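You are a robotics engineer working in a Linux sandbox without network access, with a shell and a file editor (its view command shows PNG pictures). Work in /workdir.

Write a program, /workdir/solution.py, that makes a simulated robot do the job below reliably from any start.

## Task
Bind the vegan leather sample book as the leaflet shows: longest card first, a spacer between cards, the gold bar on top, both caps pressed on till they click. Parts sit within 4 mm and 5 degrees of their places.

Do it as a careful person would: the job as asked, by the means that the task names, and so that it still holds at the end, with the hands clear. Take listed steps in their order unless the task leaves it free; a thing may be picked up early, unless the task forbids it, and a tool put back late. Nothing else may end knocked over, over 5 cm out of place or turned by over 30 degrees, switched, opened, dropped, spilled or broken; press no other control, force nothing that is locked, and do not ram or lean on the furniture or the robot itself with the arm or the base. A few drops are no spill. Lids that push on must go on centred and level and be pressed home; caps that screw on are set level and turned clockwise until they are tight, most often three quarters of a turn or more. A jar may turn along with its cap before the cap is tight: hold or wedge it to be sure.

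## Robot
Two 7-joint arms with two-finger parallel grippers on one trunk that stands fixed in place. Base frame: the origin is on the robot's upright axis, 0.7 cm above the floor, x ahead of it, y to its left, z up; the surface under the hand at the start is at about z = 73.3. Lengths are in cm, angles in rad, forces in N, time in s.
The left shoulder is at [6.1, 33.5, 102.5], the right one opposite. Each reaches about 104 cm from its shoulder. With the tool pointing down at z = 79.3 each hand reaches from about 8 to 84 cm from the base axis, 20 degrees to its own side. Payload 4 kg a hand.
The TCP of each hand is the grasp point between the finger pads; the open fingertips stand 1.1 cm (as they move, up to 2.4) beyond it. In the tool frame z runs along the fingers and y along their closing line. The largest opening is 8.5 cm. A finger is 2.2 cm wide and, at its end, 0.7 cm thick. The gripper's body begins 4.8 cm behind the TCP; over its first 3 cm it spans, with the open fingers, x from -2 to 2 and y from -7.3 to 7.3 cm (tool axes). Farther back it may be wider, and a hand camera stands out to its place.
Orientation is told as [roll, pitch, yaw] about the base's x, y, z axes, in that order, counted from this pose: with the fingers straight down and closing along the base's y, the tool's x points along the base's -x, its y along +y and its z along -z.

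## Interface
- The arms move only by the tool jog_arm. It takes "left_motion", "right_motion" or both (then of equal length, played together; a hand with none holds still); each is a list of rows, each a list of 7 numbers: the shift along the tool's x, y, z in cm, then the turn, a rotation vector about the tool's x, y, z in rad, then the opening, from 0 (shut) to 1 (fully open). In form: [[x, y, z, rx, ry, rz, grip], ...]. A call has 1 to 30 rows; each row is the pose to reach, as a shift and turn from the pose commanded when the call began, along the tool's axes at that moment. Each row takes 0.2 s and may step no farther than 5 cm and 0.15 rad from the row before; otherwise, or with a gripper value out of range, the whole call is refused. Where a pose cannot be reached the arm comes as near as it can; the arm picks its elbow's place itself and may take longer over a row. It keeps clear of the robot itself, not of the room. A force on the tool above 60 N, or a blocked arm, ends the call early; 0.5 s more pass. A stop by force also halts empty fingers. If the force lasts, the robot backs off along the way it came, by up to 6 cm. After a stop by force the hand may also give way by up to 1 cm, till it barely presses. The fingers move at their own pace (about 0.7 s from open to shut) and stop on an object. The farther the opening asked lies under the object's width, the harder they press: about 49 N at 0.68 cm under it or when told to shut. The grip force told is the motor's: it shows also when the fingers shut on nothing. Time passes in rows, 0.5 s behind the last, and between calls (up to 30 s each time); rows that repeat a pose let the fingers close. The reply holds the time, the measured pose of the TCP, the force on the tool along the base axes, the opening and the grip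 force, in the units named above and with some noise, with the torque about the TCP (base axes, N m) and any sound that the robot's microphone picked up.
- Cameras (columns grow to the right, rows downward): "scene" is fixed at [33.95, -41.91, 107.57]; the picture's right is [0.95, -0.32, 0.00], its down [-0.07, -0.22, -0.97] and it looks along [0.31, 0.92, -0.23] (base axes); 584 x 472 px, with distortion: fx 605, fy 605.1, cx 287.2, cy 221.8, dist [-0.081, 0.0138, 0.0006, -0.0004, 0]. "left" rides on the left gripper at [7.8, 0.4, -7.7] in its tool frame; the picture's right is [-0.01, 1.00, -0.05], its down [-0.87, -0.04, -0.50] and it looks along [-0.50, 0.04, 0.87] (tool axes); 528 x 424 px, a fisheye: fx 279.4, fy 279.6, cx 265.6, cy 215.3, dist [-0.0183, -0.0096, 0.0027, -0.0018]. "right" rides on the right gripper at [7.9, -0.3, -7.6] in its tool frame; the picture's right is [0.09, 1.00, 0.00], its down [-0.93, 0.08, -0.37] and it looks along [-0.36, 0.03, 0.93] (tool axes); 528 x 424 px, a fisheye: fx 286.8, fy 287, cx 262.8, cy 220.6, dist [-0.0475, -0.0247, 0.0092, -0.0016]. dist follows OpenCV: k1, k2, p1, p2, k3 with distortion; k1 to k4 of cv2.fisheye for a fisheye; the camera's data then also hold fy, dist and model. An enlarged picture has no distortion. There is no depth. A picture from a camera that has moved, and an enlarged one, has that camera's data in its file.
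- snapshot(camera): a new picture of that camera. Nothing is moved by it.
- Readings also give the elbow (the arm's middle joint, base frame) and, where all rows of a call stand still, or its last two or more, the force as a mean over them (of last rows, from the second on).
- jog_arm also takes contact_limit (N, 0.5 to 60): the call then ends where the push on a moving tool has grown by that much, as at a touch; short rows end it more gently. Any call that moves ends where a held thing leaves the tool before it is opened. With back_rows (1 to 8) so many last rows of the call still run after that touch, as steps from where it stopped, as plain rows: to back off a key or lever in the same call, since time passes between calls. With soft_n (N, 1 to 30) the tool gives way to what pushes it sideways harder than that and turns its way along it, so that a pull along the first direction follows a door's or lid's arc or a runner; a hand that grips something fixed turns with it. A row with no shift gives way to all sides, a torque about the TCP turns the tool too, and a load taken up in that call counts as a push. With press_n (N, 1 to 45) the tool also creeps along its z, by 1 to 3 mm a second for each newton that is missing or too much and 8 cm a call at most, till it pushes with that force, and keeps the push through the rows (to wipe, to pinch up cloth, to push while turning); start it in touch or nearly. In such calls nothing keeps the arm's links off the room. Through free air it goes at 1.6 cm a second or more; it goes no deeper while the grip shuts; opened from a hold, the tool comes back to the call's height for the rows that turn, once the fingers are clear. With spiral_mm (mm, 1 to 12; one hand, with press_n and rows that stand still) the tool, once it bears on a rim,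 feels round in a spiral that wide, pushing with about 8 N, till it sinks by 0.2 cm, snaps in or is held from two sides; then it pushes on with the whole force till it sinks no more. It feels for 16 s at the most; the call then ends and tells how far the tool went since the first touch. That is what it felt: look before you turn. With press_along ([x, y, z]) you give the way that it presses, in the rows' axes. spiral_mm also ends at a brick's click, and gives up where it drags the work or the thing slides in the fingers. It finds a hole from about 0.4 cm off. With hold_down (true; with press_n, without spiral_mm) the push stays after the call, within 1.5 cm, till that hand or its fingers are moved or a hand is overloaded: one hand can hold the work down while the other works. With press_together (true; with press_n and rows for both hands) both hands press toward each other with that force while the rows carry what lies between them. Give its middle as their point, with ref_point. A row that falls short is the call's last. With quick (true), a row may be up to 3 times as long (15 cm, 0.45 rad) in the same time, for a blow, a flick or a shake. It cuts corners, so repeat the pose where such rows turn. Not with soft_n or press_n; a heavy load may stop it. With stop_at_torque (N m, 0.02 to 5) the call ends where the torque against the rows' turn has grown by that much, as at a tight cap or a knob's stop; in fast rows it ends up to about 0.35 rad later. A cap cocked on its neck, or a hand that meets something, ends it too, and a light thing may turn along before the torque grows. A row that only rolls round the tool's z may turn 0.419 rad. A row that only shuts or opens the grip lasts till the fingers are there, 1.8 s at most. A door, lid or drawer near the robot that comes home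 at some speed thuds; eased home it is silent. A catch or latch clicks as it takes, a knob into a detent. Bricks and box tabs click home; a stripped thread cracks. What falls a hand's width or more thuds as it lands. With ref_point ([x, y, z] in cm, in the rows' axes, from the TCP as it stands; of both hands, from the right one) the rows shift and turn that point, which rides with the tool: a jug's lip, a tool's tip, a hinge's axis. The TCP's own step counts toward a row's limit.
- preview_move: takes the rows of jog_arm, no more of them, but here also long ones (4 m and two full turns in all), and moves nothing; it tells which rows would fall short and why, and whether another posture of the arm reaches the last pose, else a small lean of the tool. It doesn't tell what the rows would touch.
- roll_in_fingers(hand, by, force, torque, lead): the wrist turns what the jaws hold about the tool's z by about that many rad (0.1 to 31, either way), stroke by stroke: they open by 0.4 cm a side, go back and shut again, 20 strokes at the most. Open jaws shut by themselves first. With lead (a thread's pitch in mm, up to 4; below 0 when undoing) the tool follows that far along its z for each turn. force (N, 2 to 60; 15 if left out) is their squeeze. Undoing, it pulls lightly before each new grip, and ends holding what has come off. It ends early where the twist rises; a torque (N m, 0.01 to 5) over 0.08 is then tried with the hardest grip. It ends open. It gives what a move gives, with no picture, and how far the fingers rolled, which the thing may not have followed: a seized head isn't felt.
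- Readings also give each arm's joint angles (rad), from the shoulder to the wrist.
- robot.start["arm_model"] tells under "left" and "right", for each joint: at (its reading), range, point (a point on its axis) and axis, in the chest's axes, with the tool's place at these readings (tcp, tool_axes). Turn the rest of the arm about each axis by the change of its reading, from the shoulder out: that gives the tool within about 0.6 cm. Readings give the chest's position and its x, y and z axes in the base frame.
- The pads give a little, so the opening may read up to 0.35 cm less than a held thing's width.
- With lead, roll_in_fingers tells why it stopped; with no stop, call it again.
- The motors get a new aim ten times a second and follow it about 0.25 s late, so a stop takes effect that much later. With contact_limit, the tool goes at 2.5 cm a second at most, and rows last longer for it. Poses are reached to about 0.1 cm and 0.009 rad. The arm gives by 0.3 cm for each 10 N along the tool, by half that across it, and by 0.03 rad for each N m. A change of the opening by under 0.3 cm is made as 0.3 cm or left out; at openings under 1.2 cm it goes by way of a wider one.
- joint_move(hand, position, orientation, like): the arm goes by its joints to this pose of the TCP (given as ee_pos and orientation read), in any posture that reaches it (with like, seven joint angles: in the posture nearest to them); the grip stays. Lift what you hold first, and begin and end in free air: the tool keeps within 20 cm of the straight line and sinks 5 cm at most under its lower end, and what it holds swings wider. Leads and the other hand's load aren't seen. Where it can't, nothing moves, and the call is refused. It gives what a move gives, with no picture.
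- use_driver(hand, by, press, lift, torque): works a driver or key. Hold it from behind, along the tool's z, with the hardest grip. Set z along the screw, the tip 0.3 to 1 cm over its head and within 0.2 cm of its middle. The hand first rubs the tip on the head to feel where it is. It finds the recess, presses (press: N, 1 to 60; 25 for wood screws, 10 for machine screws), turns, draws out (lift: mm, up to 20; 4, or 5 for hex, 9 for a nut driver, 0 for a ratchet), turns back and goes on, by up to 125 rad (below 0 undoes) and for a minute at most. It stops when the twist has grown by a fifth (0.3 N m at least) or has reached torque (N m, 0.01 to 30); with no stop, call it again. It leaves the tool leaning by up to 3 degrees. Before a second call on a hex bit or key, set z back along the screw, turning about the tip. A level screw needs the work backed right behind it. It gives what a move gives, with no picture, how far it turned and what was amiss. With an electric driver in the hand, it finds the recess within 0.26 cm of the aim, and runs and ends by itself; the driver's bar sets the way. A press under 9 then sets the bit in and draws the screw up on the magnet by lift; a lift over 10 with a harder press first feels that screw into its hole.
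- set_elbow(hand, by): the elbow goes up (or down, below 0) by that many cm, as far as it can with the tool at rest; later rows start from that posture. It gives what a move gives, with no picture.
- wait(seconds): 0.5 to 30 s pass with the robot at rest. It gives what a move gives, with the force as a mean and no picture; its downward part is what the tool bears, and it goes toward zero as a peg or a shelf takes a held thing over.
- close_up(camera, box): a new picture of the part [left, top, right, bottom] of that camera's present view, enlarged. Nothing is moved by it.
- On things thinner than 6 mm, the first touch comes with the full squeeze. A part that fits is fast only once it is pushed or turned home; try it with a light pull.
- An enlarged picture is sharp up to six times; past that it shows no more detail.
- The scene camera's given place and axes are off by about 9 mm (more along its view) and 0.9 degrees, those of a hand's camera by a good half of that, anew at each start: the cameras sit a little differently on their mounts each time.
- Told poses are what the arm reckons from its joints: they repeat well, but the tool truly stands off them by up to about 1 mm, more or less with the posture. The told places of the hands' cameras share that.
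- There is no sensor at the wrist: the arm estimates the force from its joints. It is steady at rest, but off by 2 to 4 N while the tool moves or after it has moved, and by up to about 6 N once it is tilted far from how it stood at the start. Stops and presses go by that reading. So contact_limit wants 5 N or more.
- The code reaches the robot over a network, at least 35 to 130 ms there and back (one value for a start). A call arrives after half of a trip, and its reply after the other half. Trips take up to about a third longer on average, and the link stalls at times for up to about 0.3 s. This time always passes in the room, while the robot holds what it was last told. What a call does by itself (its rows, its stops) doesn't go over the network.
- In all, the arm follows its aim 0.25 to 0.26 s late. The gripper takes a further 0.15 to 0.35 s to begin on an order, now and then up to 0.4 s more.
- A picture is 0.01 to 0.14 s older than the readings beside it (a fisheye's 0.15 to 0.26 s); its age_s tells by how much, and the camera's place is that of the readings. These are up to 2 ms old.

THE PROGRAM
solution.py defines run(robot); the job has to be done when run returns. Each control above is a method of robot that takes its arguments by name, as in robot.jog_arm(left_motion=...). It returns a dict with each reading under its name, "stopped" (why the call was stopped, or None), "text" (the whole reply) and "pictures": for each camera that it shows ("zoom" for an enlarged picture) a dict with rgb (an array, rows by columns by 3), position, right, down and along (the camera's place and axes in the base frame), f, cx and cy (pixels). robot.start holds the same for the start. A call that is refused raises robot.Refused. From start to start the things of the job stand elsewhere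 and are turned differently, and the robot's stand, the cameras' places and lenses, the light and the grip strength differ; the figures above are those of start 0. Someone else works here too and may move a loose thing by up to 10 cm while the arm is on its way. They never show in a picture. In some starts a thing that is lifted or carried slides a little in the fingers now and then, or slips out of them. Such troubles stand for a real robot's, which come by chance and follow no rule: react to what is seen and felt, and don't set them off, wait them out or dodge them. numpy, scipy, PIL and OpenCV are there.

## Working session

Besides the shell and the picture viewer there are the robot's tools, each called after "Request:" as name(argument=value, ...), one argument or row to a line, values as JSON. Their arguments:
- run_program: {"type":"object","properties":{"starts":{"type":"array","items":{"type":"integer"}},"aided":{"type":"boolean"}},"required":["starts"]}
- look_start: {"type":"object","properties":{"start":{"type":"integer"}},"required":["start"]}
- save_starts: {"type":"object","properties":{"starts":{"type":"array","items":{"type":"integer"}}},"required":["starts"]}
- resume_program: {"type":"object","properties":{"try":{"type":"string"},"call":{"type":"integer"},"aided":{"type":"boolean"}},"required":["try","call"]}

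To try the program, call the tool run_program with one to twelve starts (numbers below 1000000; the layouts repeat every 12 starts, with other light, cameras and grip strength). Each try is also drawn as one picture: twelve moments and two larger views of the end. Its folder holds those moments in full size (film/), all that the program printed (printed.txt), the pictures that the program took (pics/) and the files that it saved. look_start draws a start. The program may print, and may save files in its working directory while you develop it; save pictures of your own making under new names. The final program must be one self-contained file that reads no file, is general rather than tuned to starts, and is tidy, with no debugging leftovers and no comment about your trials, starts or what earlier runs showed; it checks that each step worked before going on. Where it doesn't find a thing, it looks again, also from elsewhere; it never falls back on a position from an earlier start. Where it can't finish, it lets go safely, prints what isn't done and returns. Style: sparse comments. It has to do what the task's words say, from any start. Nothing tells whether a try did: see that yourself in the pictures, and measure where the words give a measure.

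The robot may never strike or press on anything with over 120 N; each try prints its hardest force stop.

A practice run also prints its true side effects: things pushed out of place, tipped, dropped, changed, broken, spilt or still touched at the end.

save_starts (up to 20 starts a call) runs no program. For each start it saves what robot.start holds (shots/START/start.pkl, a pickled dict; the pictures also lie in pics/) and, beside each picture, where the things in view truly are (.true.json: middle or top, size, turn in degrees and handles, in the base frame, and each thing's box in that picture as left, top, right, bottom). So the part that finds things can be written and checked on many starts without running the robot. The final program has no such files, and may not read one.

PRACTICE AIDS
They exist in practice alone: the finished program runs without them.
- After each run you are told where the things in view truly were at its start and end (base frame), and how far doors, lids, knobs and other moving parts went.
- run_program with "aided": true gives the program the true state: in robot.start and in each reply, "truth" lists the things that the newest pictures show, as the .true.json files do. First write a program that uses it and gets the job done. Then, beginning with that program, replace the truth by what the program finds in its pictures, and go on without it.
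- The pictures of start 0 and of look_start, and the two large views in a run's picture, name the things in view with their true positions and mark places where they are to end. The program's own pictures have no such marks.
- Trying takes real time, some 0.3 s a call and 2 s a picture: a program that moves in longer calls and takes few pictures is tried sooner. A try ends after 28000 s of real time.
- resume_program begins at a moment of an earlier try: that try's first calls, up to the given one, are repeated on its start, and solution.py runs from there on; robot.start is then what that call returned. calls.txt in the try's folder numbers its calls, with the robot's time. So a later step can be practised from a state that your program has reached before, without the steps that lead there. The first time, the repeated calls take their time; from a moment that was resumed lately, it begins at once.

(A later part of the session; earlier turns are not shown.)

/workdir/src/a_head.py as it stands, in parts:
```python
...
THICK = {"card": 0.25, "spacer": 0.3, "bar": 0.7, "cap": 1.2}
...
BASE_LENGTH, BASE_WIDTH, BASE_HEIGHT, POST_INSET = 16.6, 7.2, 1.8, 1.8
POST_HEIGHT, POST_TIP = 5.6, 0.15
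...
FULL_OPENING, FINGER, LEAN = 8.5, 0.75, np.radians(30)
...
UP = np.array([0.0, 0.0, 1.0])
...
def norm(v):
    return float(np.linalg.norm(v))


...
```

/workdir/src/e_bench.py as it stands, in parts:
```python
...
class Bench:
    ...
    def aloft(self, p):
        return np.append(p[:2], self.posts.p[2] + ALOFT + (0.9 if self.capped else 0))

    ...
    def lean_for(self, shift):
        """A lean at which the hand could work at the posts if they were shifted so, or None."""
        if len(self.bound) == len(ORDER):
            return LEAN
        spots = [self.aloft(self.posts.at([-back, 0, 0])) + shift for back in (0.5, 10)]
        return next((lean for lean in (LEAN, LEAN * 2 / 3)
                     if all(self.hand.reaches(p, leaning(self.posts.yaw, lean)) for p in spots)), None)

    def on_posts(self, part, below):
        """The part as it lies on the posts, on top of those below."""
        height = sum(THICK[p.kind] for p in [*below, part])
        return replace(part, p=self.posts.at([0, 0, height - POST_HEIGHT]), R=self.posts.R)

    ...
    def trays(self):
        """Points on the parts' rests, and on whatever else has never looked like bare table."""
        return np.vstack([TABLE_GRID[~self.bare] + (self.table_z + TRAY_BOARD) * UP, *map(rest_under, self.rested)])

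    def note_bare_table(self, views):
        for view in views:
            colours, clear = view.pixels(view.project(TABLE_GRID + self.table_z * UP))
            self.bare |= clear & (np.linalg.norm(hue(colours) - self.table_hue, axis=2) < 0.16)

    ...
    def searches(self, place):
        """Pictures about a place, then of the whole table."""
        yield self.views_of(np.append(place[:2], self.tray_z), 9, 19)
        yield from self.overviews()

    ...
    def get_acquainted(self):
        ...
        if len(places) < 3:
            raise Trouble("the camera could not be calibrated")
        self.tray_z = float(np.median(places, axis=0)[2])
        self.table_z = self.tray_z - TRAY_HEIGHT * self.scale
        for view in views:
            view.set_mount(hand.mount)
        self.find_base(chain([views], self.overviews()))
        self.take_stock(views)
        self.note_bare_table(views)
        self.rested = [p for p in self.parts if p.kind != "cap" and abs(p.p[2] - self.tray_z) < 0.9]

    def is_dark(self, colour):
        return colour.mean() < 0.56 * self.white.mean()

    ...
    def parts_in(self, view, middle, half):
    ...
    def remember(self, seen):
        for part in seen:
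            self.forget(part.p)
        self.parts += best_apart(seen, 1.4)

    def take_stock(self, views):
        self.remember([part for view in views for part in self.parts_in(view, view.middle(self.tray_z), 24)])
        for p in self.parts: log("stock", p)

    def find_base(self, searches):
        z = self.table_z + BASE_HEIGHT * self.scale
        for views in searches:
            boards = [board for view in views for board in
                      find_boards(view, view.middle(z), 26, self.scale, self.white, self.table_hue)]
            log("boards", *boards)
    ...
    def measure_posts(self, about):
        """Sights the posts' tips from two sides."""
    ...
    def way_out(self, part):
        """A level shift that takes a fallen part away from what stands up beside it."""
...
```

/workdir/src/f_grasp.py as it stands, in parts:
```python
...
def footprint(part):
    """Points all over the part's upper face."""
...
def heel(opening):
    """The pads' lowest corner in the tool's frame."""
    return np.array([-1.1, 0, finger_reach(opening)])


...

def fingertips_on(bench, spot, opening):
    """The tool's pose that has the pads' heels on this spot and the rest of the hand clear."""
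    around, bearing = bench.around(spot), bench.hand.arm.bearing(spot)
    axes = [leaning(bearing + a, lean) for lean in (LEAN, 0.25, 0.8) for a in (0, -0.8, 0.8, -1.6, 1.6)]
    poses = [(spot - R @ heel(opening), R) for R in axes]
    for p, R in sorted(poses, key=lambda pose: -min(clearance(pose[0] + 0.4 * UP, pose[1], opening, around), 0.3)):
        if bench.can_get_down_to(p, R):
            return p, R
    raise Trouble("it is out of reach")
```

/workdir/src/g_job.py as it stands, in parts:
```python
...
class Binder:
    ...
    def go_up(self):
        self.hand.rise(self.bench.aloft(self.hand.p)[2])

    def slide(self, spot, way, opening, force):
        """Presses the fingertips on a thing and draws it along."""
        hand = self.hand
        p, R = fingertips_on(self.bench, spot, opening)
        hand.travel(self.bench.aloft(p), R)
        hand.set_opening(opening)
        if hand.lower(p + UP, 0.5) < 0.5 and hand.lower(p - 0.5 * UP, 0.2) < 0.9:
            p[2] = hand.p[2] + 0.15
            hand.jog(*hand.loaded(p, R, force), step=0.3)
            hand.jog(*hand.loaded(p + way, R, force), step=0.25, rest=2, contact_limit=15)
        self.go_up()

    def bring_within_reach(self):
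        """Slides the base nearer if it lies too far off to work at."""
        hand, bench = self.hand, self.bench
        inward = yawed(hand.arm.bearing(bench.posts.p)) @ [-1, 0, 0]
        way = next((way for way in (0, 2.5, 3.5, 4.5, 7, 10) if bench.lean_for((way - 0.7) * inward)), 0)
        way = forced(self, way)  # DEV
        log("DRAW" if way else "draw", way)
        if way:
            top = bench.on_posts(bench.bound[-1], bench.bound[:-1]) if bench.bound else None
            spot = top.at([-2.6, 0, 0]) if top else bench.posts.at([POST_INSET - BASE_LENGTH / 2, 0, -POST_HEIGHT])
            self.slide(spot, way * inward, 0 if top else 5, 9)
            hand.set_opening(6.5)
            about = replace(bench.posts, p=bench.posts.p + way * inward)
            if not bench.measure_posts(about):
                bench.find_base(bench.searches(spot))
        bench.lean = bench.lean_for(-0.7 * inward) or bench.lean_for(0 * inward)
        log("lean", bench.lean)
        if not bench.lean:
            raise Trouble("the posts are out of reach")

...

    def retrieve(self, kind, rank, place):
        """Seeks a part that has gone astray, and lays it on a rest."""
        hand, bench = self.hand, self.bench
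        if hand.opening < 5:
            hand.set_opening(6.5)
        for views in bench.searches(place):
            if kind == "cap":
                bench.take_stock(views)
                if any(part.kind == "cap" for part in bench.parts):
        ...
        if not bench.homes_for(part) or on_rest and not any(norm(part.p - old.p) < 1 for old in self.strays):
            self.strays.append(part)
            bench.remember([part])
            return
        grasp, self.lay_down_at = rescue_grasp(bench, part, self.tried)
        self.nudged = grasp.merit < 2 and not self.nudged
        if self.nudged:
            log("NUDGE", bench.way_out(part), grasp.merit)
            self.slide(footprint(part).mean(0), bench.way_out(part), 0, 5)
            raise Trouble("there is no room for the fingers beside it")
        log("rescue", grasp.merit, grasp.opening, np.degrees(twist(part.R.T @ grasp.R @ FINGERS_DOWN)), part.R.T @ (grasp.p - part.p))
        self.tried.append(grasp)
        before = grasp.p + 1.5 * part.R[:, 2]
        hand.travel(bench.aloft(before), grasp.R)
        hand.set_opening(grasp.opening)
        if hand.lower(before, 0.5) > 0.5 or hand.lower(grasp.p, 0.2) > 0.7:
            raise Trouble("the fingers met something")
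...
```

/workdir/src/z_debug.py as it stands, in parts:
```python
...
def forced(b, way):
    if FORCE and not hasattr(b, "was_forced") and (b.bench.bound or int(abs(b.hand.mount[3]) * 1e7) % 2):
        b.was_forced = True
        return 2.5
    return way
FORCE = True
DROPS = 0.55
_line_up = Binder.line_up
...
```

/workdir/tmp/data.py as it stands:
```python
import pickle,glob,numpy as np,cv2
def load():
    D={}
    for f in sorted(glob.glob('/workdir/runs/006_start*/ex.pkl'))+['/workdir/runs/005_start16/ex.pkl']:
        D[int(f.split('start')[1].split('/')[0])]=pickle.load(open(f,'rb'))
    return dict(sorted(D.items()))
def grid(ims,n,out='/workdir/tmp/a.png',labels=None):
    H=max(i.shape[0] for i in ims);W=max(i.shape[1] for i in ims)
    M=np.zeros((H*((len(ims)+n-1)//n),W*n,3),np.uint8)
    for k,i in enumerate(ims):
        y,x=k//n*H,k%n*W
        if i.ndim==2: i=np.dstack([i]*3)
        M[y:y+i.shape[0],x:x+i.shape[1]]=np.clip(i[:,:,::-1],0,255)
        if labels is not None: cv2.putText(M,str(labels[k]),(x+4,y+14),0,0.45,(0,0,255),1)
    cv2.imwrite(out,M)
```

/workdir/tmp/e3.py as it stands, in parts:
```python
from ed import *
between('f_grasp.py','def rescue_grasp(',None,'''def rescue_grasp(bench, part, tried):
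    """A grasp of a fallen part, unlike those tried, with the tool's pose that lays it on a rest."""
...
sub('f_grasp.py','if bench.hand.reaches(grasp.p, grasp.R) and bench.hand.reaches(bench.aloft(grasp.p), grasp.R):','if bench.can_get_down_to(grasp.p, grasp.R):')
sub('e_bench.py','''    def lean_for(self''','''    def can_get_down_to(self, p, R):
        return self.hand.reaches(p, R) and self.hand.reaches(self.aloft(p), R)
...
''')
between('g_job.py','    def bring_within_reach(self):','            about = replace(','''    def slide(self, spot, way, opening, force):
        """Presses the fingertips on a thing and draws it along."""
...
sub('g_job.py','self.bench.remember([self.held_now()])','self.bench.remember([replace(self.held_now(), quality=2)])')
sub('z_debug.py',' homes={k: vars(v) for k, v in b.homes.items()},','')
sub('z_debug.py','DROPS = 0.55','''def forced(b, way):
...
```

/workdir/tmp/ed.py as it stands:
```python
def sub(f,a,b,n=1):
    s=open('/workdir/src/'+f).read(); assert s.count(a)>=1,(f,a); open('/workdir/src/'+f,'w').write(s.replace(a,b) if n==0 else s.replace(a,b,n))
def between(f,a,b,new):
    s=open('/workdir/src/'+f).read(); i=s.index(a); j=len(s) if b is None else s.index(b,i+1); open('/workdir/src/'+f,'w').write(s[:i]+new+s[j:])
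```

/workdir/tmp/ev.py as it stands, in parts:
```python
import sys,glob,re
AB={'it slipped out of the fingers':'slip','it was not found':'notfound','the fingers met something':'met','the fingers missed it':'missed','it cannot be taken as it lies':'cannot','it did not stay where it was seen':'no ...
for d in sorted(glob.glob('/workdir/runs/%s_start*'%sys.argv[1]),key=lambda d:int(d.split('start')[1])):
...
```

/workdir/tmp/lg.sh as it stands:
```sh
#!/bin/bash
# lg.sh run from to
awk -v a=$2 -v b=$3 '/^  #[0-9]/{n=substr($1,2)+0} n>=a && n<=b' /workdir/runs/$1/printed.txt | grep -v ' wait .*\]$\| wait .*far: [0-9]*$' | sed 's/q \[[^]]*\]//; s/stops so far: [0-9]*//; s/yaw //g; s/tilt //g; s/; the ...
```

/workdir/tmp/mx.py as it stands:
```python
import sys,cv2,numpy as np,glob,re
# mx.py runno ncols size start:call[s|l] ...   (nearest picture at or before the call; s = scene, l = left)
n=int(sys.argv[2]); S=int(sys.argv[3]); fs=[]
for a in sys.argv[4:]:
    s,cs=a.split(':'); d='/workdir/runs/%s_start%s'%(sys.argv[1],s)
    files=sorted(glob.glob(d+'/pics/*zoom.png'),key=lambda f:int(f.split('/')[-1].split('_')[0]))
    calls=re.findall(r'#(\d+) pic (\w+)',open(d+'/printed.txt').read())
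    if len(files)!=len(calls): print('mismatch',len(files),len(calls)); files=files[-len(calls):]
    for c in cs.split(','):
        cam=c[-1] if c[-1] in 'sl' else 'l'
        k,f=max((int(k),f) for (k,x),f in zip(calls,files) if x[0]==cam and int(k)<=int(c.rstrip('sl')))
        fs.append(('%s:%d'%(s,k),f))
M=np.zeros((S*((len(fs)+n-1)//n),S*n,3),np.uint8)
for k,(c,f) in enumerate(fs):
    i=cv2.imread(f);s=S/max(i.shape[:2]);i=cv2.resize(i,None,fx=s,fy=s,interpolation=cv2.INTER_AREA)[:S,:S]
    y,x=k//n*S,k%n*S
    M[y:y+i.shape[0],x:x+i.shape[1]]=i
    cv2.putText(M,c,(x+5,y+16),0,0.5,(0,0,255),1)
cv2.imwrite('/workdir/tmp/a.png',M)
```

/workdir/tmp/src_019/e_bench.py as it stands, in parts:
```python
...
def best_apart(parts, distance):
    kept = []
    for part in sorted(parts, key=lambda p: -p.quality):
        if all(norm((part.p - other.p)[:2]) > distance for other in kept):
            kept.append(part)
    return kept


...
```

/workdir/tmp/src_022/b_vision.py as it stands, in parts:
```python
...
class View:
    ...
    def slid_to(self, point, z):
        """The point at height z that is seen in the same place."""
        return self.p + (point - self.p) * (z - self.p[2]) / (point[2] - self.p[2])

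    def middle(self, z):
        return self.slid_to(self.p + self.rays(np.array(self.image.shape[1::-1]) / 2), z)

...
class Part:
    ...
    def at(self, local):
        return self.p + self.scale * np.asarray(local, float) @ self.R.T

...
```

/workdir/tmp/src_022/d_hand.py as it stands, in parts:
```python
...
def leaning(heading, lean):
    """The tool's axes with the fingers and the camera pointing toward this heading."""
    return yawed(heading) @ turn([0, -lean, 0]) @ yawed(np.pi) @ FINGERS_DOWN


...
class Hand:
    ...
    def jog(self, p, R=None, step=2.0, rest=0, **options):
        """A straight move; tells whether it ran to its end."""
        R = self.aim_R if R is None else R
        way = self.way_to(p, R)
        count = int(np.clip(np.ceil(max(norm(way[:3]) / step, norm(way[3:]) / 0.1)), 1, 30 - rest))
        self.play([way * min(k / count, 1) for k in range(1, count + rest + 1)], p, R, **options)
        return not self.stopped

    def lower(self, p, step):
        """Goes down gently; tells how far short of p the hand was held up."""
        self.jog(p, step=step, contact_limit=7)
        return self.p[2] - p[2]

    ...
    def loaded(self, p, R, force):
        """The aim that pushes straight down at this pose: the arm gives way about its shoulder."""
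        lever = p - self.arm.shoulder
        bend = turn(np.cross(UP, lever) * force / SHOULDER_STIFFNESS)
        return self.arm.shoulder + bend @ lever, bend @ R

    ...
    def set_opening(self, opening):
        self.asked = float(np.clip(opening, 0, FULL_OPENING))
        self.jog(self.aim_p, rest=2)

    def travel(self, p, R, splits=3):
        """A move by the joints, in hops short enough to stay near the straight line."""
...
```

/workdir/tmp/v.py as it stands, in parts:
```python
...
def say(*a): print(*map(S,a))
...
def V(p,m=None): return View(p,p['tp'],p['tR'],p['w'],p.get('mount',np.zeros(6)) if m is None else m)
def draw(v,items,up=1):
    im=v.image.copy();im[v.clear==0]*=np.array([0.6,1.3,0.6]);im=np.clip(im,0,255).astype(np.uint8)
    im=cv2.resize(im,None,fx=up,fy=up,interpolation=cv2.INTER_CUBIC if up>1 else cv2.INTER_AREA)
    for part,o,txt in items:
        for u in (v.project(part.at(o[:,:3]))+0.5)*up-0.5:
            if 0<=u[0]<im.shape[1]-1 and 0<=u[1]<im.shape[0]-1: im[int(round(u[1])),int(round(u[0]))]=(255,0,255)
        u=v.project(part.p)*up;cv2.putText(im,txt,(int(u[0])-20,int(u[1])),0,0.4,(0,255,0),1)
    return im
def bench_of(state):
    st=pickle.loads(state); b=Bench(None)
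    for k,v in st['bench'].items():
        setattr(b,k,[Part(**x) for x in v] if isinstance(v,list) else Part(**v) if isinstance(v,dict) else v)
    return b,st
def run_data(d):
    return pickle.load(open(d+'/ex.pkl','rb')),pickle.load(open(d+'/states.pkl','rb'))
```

```bash
cd /workdir && python3 tmp/ev.py 023 1000 | sed 's/STOP force on th/SF/g; s/notfound/nf/g'
```

```text
82 755 |card0 75:AGAIN entry -0.035 |spacer3 270:DROP0.1 270:DRAW 2.500 278:SF 302:stray(0,0) 303:rescue |card5 411:DROP0.1 424:stray(-20,1) 425:NUDGE [1.932 0.518 0.   ] -1.387 432:there is no room for the fingers 466:stray(-20,2) 467:rescue 495:missed 512:stray(-17,2) 513:NUDGE [1.932 0.518 0.   ] -1.221 520:there is no room for the fingers 534:stray(-17,2) 535:rescue 541:SF 541:met 557:stray(-17,3) 558:NUDGE [1.932 0.518 0.   ] -1.515 565:there is no room for the fingers 634:stray(-18,2) 635:rescue 641:SF 641:met 657:stray(-17,2) 658:NUDGE [1.932 0.518 0.   ] -1.339 665:there is no room for the fingers 699:stray(-18,2) 700:rescue 707:SF 728:missed 745:stray(-17,2) 746:NUDGE [1.    1.732 0.   ] 1.735 753:there is no room for the fingers 754:Stopped at the card 6: there is no room for
83 1756 |spacer0 94:DROP0.5 94:DRAW 2.500 98:SF 123:stray(0,0) 124:rescue |card1 181:DROP0.8 194:stray(0,0) 195:rescue |spacer1 251:DROP0.1 274:stray(0,0) 275:rescue |spacer2 356:DROP1.0 370:stray(1,0) 371:rescue |card4 478:DROP0.6 497:stray(0,1) 498:rescue |card5 581:DROP0.5 594:stray(0,0) 595:rescue |card6 680:DROP1.2 683:AGAIN top 686:AGAIN top 686:it does not lie on the stack 699:stray(0,-18) 700:rescue |spacer6 755:DROP0.9 770:stray(0,0) 771:rescue |card7 822:DROP0.9 864:stray(0,-17) 865:rescue |bar7 918:DROP0.6 1143:stray(-1,0) 1144:rescue 1150:SF 1150:met 1251:stray(36,-13) 1252:rescue 1260:missed 1374:nf 1485:nf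 1505:stray(2,-19) 1506:NUDGE [0.518 1.932 0.   ] 0.066 1510:SF 1513:there is no room for the fingers 1625:nf 1639:stray(-1,0) 1640:rescue 1648:SF 1652:SF |cap8 1695:DROP0.8 DONE
84 1127 |spacer3 257:DROP1.2 257:DRAW 2.500 261:SF 307:stray(0,0) 308:rescue |spacer4 382:DROP0.4 395:stray(0,0) 396:rescue |card5 447:DROP0.5 459:stray(0,-11) 460:NUDGE [-1.932 -0.518  0.   ] 0.478 467:there is no room for the fingers 508:stray(0,-10) 509:rescue 514:SF |card6 607:DROP1.2 610:AGAIN top 613:AGAIN top 613:it does not lie on the stack 626:stray(0,-20) 627:rescue |card7 712:DROP0.6 730:stray(-20,0) 731:NUDGE [1.414 1.414 0.   ] -1.052 735:SF 738:there is no room for the fingers 778:stray(-19,1) 779:rescue 788:slip 834:stray(3,-29) 835:it fell out of reach 881:stray(-27,0) 882:NUDGE [0. 2. 0.] -1.476 887:SF 890:there is no room for the fingers 930:stray(-25,1) 931:rescue 937:SF 937:met 959:stray(-22,1) 960:NUDGE [0.518 1.932 0.   ] -1.409 968:there is no room for the fingers 1008:stray(0,0) 1009:rescue 1014:SF 1014:met 1090:stray(0,0) 1091:NUDGE [1.    1.732 0.   ] 0.280 1095:SF 1098:t ...
85 758 51:DRAW 2.500 55:SF |spacer1 173:AGAIN entry 0.434 180:AGAIN over |spacer2 236:DROP0.8 249:stray(0,0) 250:rescue 260:SF |card3 302:DROP0.2 314:stray(0,1) 315:rescue 324:nf 338:stray(0,0) |spacer3 379:DROP1.2 392:stray(0,0) 393:rescue |card4 449:DROP0.0 463:stray(-22,1) 464:rescue 487:SF |spacer4 531:DROP0.1 546:stray(0,0) 547:rescue 553:SF 553:met 569:stray(0,0) 570:rescue 576:SF 576:met 592:stray(0,0) 593:rescue 599:SF 599:met 616:stray(0,0) 617:rescue 626:missed 644:stray(0,0) 645:NUDGE [1.732 1.    0.   ] 1.910 649:SF 652:there is no room for the fingers 667:stray(0,0) 668:rescue 674:SF 674:met 702:stray(0,0) 703:rescue 709:SF 710:missed 726:stray(0,0) 727:rescue 733:SF 733:met 748:stray(0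,0) 749:rescue 755:SF 755:met 757:Stopped at the spacer: the fingers met somet
86 1180 52:DRAW 2.500 56:SF |card1 150:DROP1.1 163:stray(0,0) 164:rescue |spacer1 220:thud 221:DROP0.1 236:stray(0,0) 237:rescue 248:SF |spacer3 376:DROP0.3 392:stray(0,0) 393:rescue |spacer4 477:DROP0.0 496:stray(-16,0) 497:rescue 523:#523 joint_move REFUSED it found no way th |card5 554:DROP0.3 567:stray(22,0) 568:rescue |spacer5 631:DROP0.6 646:stray(0,0) 647:rescue 653:SF 660:STOP held thing  |card6 707:DROP0.2 720:stray(2,-15) 721:rescue |spacer6 763:nf 778:stray(1,0) 779:rescue 790:SF 806:thud 807:DROP0.3 819:stray(0,0) 820:rescue |card7 875:DROP0.9 888:stray(0,0) 889:rescue |cap8 971:DROP0.4 1179:Stopped at the cap: it did not stay where it
87 1490 87:DRAW 2.500 |spacer0 142:DROP0.2 156:stray(1,0) 157:rescue 168:SF |card1 212:DROP0.1 224:stray(-1,0) 225:NUDGE [1.414 1.414 0.   ] 0.461 229:SF 232:there is no room for the fingers 246:stray(0,0) 247:rescue 252:SF 252:met 266:stray(0,0) 267:NUDGE [1.732 1.    0.   ] 0.292 271:SF 274:there is no room for the fingers 288:stray(0,0) 289:rescue 315:missed 329:stray(0,0) 330:NUDGE [1.732 1.    0.   ] 0.290 334:SF 337:there is no room for the fingers 351:stray(0,0) 352:rescue |card3 519:DROP0.9 531:stray(0,0) 532:rescue |card4 627:DROP0.7 1489:Stopped at the card 5: it was not found. Not
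88 1576 50:DRAW 2.500 54:SF |spacer1 165:DROP0.0 181:stray(0,0) 182:NUDGE [1.932 0.518 0.   ] 0.500 186:SF 189:there is no room for the fingers 203:stray(0,0) 204:rescue 210:SF 211:SF 211:met 226:stray(0,0) 227:NUDGE [-2.  0.  0.] 0.335 236:SF 239:there is no room for the fingers 259:stray(0,0) 260:rescue 267:SF 267:met 283:stray(0,0) 284:NUDGE [-1.732 -1.     0.   ] 0.500 291:SF 294:there is no room for the fingers 311:stray(0,0) 312:rescue 318:SF 318:met 336:stray(0,0) 337:NUDGE [-2.  0.  0.] 0.335 342:SF 345:there is no room for the fingers 362:stray(0,0) 363:rescue 370:SF 371:missed 391:stray(0,0) 392:rescue |spacer2 465:cannot 483:stray(0,0) 484:rescue 496:SF 514:DROP0.9 526:stray(1,0) 527:rescue 534:#534 joint_move REFUSED it found no way th |card3 579:DROP1.0 591:stray(0,0) 592:rescue |spacer3 633:NT 636:NT 639:NT 642:NT 650:STOP force ...
89 1287 51:DRAW 2.500 |spacer4 327:DROP0.2 1286:Stopped at the spacer: it was not found. Not
```

```bash
cd /workdir/tmp && python3 mx.py 023 4 340 82:425s,424 84:731s,730 85:547s,546 87:225s,224 87:640 88:182s,181 89:336,340 86:990,1175 88:1000
```

```text
(no output)
```

View /workdir/tmp/a.png

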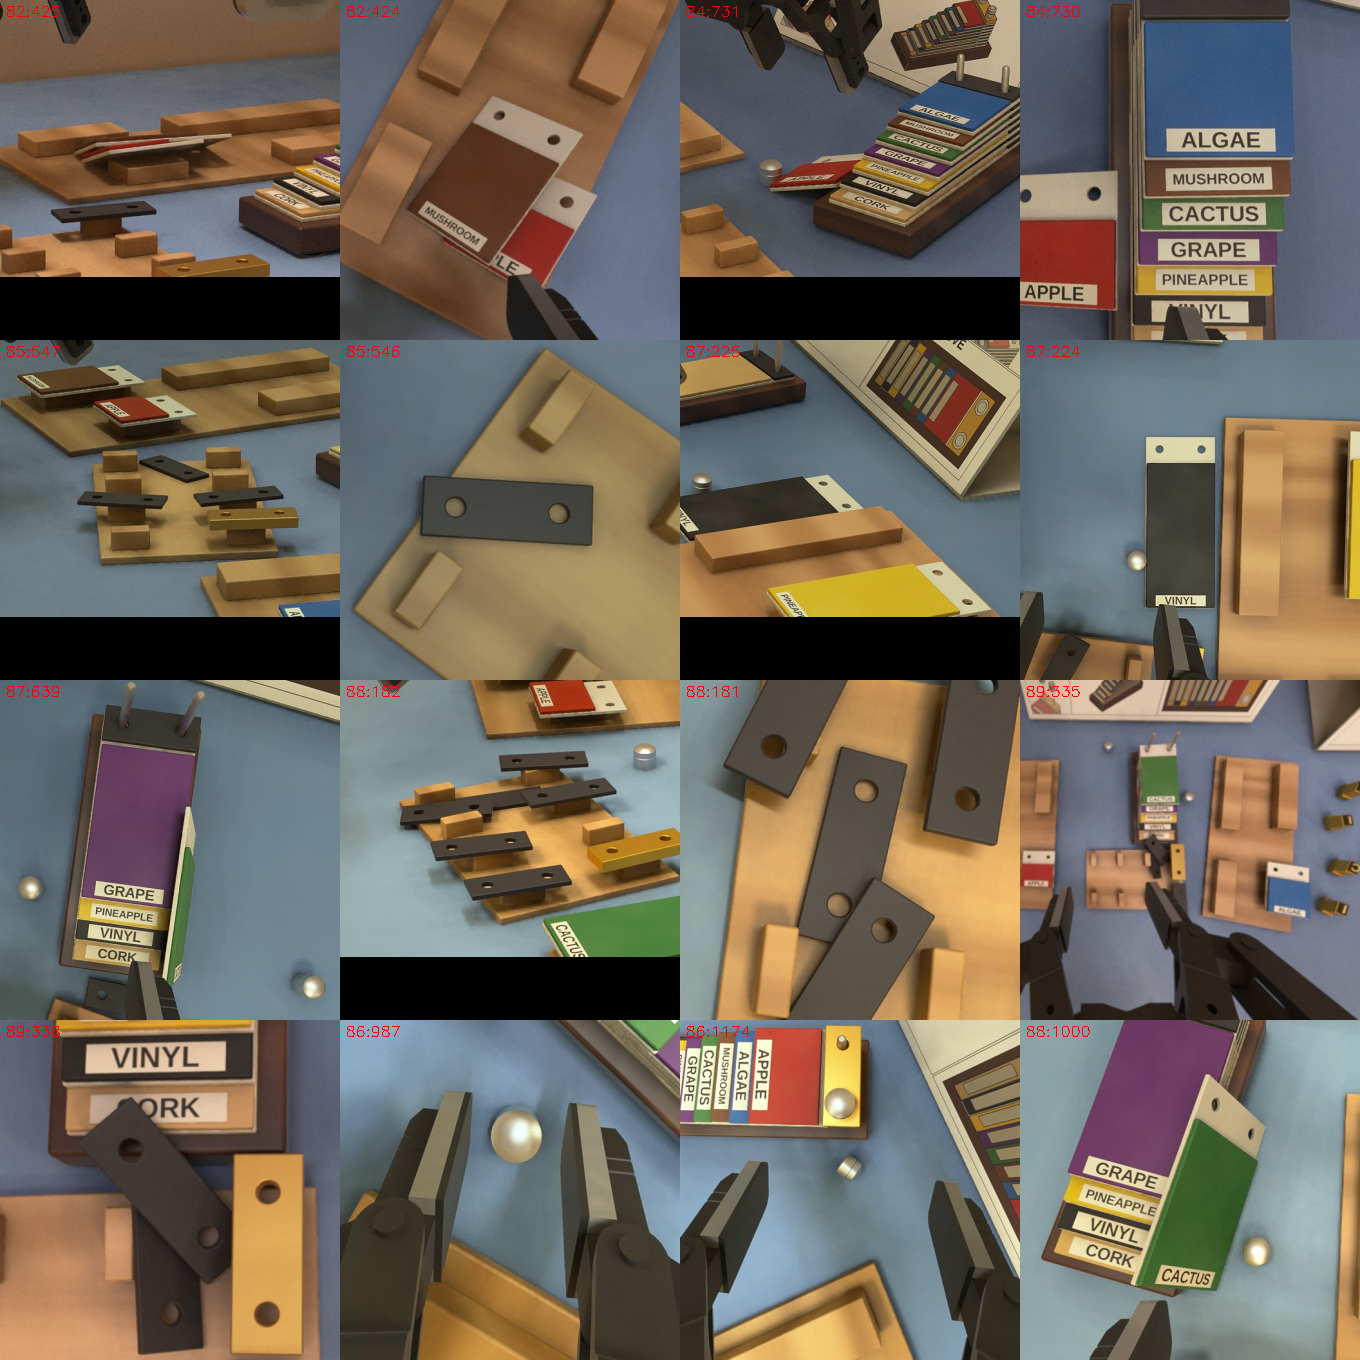

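```bash
cd /workdir/tmp && ./lg.sh 023_start85 546 553 130 | grep -v 'joint_move\|fallen'; ./lg.sh 023_start85 569 576 130 | grep -v 'joint_move\|fallen';  ./lg.sh 023_start85 616 626 130 | grep -v 'joint_move\|fallen'; ./lg.sh 023_start85 510 531 330 | grep 'seen\|close'; echo; ./lg.sh 023_start89 331 345 250 | grep 'fallen'; echo; ./lg.sh 023_start84 731 738 130 | grep -v 'joint_move\|fallen'; ./lg.sh 023_start82 425 432 130 | grep -v 'joint_move\|fallen'; python3 ev.py 023 5000 | grep '^88' | cut -c950-1700
```

```text
 #546 pic left 106
STRAY <spacer [57.38 46.73 75.5 ] 14.3 -0.2 -0.0 s0.927 q1.00>
 #547 pic scene 107
rescue 3.862 2.854 [ 0. 0. -90.] [-0. -0. 1.975]
 #551 jog_arm [57.38, 46.74, 85.18] F [-0.7, 0.7, -1.0] w 2.92 0.1 
 #552 jog_arm [57.44, 46.78, 78.95] F [-0.7, 0.8, 1.6] w 2.92 0.0 
 #553 jog_arm [57.44, 46.78, 78.69] F [-1.1, 1.1, 1.0] w 2.92 0.1 stopped in row 6 : the force on the tool changed by as much as w
TROUBLE the fingers met something
 #569 pic left 110
STRAY <spacer [57.56 46.76 75.38] 14.2 -0.1 -0.0 s0.927 q1.00>
 #570 pic scene 111
rescue 3.580 2.854 [ 0. 0. -90.] [-0. -1.02 1.975]
 #574 jog_arm [57.83, 45.86, 85.12] F [-1.3, 2.3, -0.1] w 2.92 0.1 
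 #575 jog_arm [57.85, 45.8, 78.85] F [-1.2, 1.6, 0.2] w 2.92 0.1 
 #576 jog_arm [57.86, 45.8, 78.68] F [-0.7, 1.1, 2.8] w 2.92 0.4 stopped in row 5 : the force on the tool changed by as much as wa
TROUBLE the fingers met something
 #616 pic left 118
STRAY <spacer [57.43 46.71 75.46] 14.3 -0.1 -0.0 s0.927 q1.00>
 #617 pic scene 119
rescue 2.342 2.854 [ 23.513 23.513 -87.752] [ 0. -3.258 2.088]
 #623 jog_arm [58.22, 43.56, 85.12] F [-1.9, 0.8, 0.1] w 2.81 0.0 
 #624 jog_arm [58.21, 43.58, 79.07] F [-0.3, -0.1, -0.8] w 2.81 0.0 
 #625 jog_arm [58.24, 43.55, 77.74] F [-1.2, -1.5, 3.4] w 2.84 0.5 
 #626 jog_arm [58.3, 43.56, 77.78] F [-1.0, 0.0, 5.2] w 1.52 0.1 
TROUBLE the fingers missed it
seen <spacer [50.96 39.15 76.59] 55.6 -0.0 -0.2 s0.927 q0.98> <spacer [52.52 43.52 76.59] 70.1 -0.0 -0.1 s0.927 q0.98>
close <spacer [52.51 43.51 76.59] 70.1 0.0 -0.3 s0.927 q0.98>

fallen <spacer [62.92 42.23 75.51] 134.9 -27.7 -19.9 s1.056 q0.75> <spacer [63.35 40.1 80.43] 168.3 -21.2 30.5 s1.056 q0.60> <spacer [60.31 42.58 73.55] 89.6 -29.3 -22.0 s1.056 q0.59>
fallen <spacer [63.09 42.15 75.66] 136.2 -26.5 -8.4 s1.056 q0.84> <spacer [58.01 36.93 72.32] 99.2 -8.8 26.3 s1.056 q0.76> <spacer [59.67 37.53 88.52] 137.8 -40.5 -12.9 s1.056 q0.59> <spacer [59.55 27.13 78.19] 88.1 -6.7 -24.7 s1.056 q0.59> <spacer [
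fallen <spacer [62.92 42.18 75.68] 136.0 -27.0 -2.8 s1.056 q0.69> <spacer [60.82 42.64 73.59] 106.8 24.3 0.5 s1.056 q0.42> <spacer [59.44 40.74 76.37] 7.2 -50.0 -4.4 s1.056 q0.41>

 #731 pic scene 157
NUDGE [1.414 1.414 0. ] -1.052
 #733 jog_arm [77.64, 41.01, 84.17] F [2.3, 0.7, -0.1] w 0.0 34.1 
 #734 jog_arm [77.6, 41.04, 78.17] F [1.9, -0.4, -0.5] w 0.0 33.6 
 #735 jog_arm [77.67, 41.01, 77.19] F [2.3, 0.4, 3.6] w 0.0 33.8 stopped in row 8 : the force on the tool changed by as much as wa
 #736 jog_arm [77.61, 41.01, 77.09] F [5.1, 1.3, 5.6] w 0.0 34.0 
 #737 jog_arm [78.71, 42.39, 76.7] F [0.6, 0.2, 0.8] w 0.0 34.1 
 #738 jog_arm [78.65, 42.39, 84.07] F [2.2, 1.4, -0.2] w 0.0 33.9 
TROUBLE there is no room for the fingers beside it
 #425 pic scene 90
NUDGE [1.932 0.518 0. ] -1.387
 #427 jog_arm [59.64, 73.07, 85.76] F [-0.9, 0.1, 1.2] w 0.0 29.6 
 #428 jog_arm [59.6, 73.09, 80.05] F [0.9, 0.3, 1.4] w 0.0 29.6 
 #429 jog_arm [59.67, 73.15, 78.85] F [-2.5, -2.1, 5.1] w 0.0 30.4 
 #430 jog_arm [59.62, 73.09, 78.86] F [-2.0, -0.8, 4.4] w 0.0 29.8 
 #431 jog_arm [61.43, 73.55, 78.85] F [-0.8, 0.3, 5.8] w 0.0 29.0 
 #432 jog_arm [61.47, 73.57, 85.79] F [-1.1, -0.1, 1.5] w 0.0 30.0 
TROUBLE there is no room for the fingers beside it
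:rescue |spacer3 633:NT 636:NT 639:NT 642:NT 650:STOP force on th 650:met 668:stray(0,0) 669:rescue 678:STOP held thing  683:cannot 697:stray(5,0) 698:rescue 725:DROP0.8 737:stray(-1,0) 738:rescue 745:#745 joint_move REFUSED it found no way th |card4 791:DROP0.7 1575:Stopped at the card 5: it was not found. Not
```

```bash
cd /workdir/tmp && cat > t11.py <<'E'
from v import *
d='/workdir/runs/023_start85'
shots,states=run_data(d)
b,_=bench_of(states[max(k for k in states if k<560)])
say(b.tray_z,*[p for p in b.rested if p.kind!='card'])
v=V(shots[106]); pts=b.trays(); 
P=Part('x',np.zeros(3),np.eye(3),1.0)
im=draw(v,[(P,pts[np.linalg.norm(pts[:,:2]-[57,46],axis=1)<9],'')],1.2); cv2.imwrite('a.png',im[...,::-1])
E
python3 t11.py; grep '^stock.*spacer' ../runs/023_start85/printed.txt | head -8
```

```text
76.605 <bar [56.26 32.61 76.1 ] yaw 69.4 tilt 0.3 0.1 s0.927 q1.00> <spacer [57.5  37.08 76.14] yaw 81.9 tilt 0.2 0.2 s0.927 q0.98> <spacer [49.22 34.7  75.95] yaw 87.6 tilt 0.2 -0.1 s0.927 q0.97> <spacer [59.43 42.04 76.52] yaw 76.0 tilt 0.2 0.0 s0.927 q0.95> <spacer [54.21 48.73 76.77] yaw 73.4 tilt -0.1 0.0 s0.927 q0.95> <spacer [50.63 39.06 75.83] yaw 55.4 tilt 0.2 -0.2 s0.927 q0.89> <spacer [52.55 43.51 76.59] yaw 69.7 tilt 0.0 0.0 s0.927 q0.86>
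stock <spacer [57.5  37.08 76.14] yaw 81.9 tilt 0.2 0.2 s0.927 q0.98>
stock <spacer [49.22 34.7  75.95] yaw 87.6 tilt 0.2 -0.1 s0.927 q0.97>
stock <spacer [61.04 45.53 75.35] yaw 57.1 tilt -0.1 -0.2 s0.927 q0.96>
stock <spacer [59.43 42.04 76.52] yaw 76.0 tilt 0.2 0.0 s0.927 q0.95>
stock <spacer [54.21 48.73 76.77] yaw 73.4 tilt -0.1 0.0 s0.927 q0.95>
stock <spacer [50.63 39.06 75.83] yaw 55.4 tilt 0.2 -0.2 s0.927 q0.89>
stock <spacer [52.55 43.51 76.59] yaw 69.7 tilt 0.0 0.0 s0.927 q0.86>
```

View /workdir/tmp/a.png

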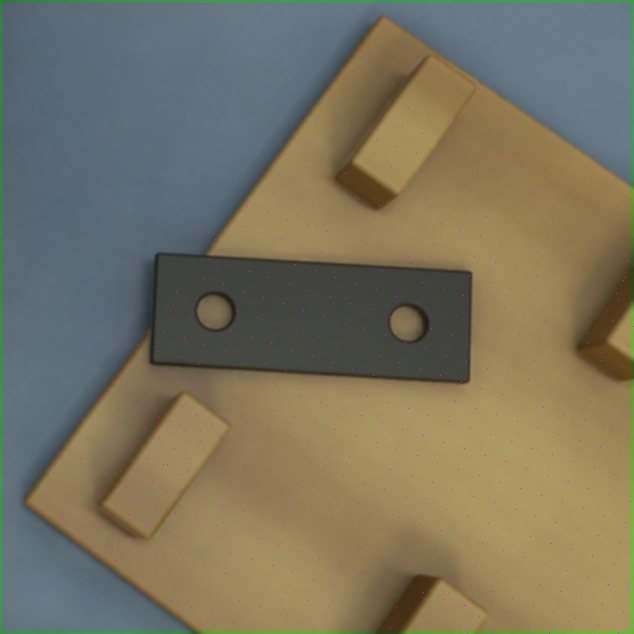

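```bash
cd /workdir/tmp && cat > e4.py <<'E'
from ed import *
between('e_bench.py','''        self.note_bare_table(views)
        self.rested = [p''','    def is_dark(','\n')
between('e_bench.py','    def take_stock(','        for p in self.parts: log','''    def take_stock(self, views):
        seen = [(view, part) for view in views for part in self.parts_in(view, view.middle(self.tray_z), 24)]
        self.remember([part for _, part in seen])
        self.note_bare_table(views)
        if not self.rested:
            level = self.tray_z - THICK["spacer"]
            self.rested = best_apart([replace(part, p=view.slid_to(part.p, level + THICK[part.kind]))
                                      for view, part in seen if part.kind != "cap"], 1.4)
''')
between('g_job.py','    def slide(self','    def bring_within','''    def draw_base(self, way):
        hand, bench = self.hand, self.bench
        R, width = leaning(bench.posts.yaw, LEAN), BASE_WIDTH * bench.scale
        p = bench.posts.at([POST_INSET - BASE_LENGTH + 2, 0, -POST_HEIGHT - 1.2]) - R @ heel(width)
        hand.travel(bench.aloft(p), R)
        hand.set_opening(FULL_OPENING)
        if hand.lower(p, 0.4) < 0.5:
            hand.set_opening(width - 0.5)
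            hand.jog(p + way, step=0.3, rest=2, contact_limit=20)
            hand.set_opening(FULL_OPENING)
        about = replace(bench.posts, p=bench.posts.p + (hand.p - p) * [1, 1, 0])
        self.go_up()
        if not bench.measure_posts(about):
            bench.find_base(bench.searches(p))

''')
between('g_job.py','            top = bench.on_posts(bench.bound[-1], bench.bound[:-1]) if','        bench.lean = bench.lean_for(-0.7','''            self.draw_base(way * inward)
''')
sub('g_job.py','''    def retrieve(self''','''    def nudge(self, part):
        """Draws a fallen part into the open with the fingertips."""
        hand, bench = self.hand, self.bench
        p, R = fingertips_on(bench, footprint(part).mean(0))
        hand.travel(bench.aloft(p), R)
        hand.set_opening(0)
        if hand.lower(p + UP, 0.5) < 0.5 and hand.lower(p - 0.5 * UP, 0.2) < 0.9:
            p[2] = hand.p[2] + 0.15
            hand.jog(*hand.loaded(p + bench.way_out(part), R, 5), step=0.25, rest=2, contact_limit=15)
        self.go_up()

    def retrieve(self''')
sub('g_job.py','self.slide(footprint(part).mean(0), bench.way_out(part), 0, 5)','self.nudge(part)')
sub('f_grasp.py','def fingertips_on(bench, spot, opening):','def fingertips_on(bench, spot):')
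sub('f_grasp.py','(spot - R @ heel(opening), R)','(spot - R @ heel(0), R)')
sub('f_grasp.py','pose[1], opening, around), 0.3))','pose[1], 0, around), 0.3))')
sub('z_debug.py','DROPS = 0.55','DROPS = 0')
sub('z_debug.py','(b.bench.bound or int(abs(b.hand.mount[3]) * 1e7) % 2)','(int(abs(b.hand.mount[3]) * 1e7) % 4 == 0)')
E
python3 e4.py; cd ..; ./build.sh; sed -n '/def get_acquainted/,/def is_dark/p' src/e_bench.py | tail -9
```

```text
            raise Trouble("the camera could not be calibrated")
        self.tray_z = float(np.median(places, axis=0)[2])
        self.table_z = self.tray_z - TRAY_HEIGHT * self.scale
        for view in views:
            view.set_mount(hand.mount)
        self.find_base(chain([views], self.overviews()))
        self.take_stock(views)

    def is_dark(self, colour):
```

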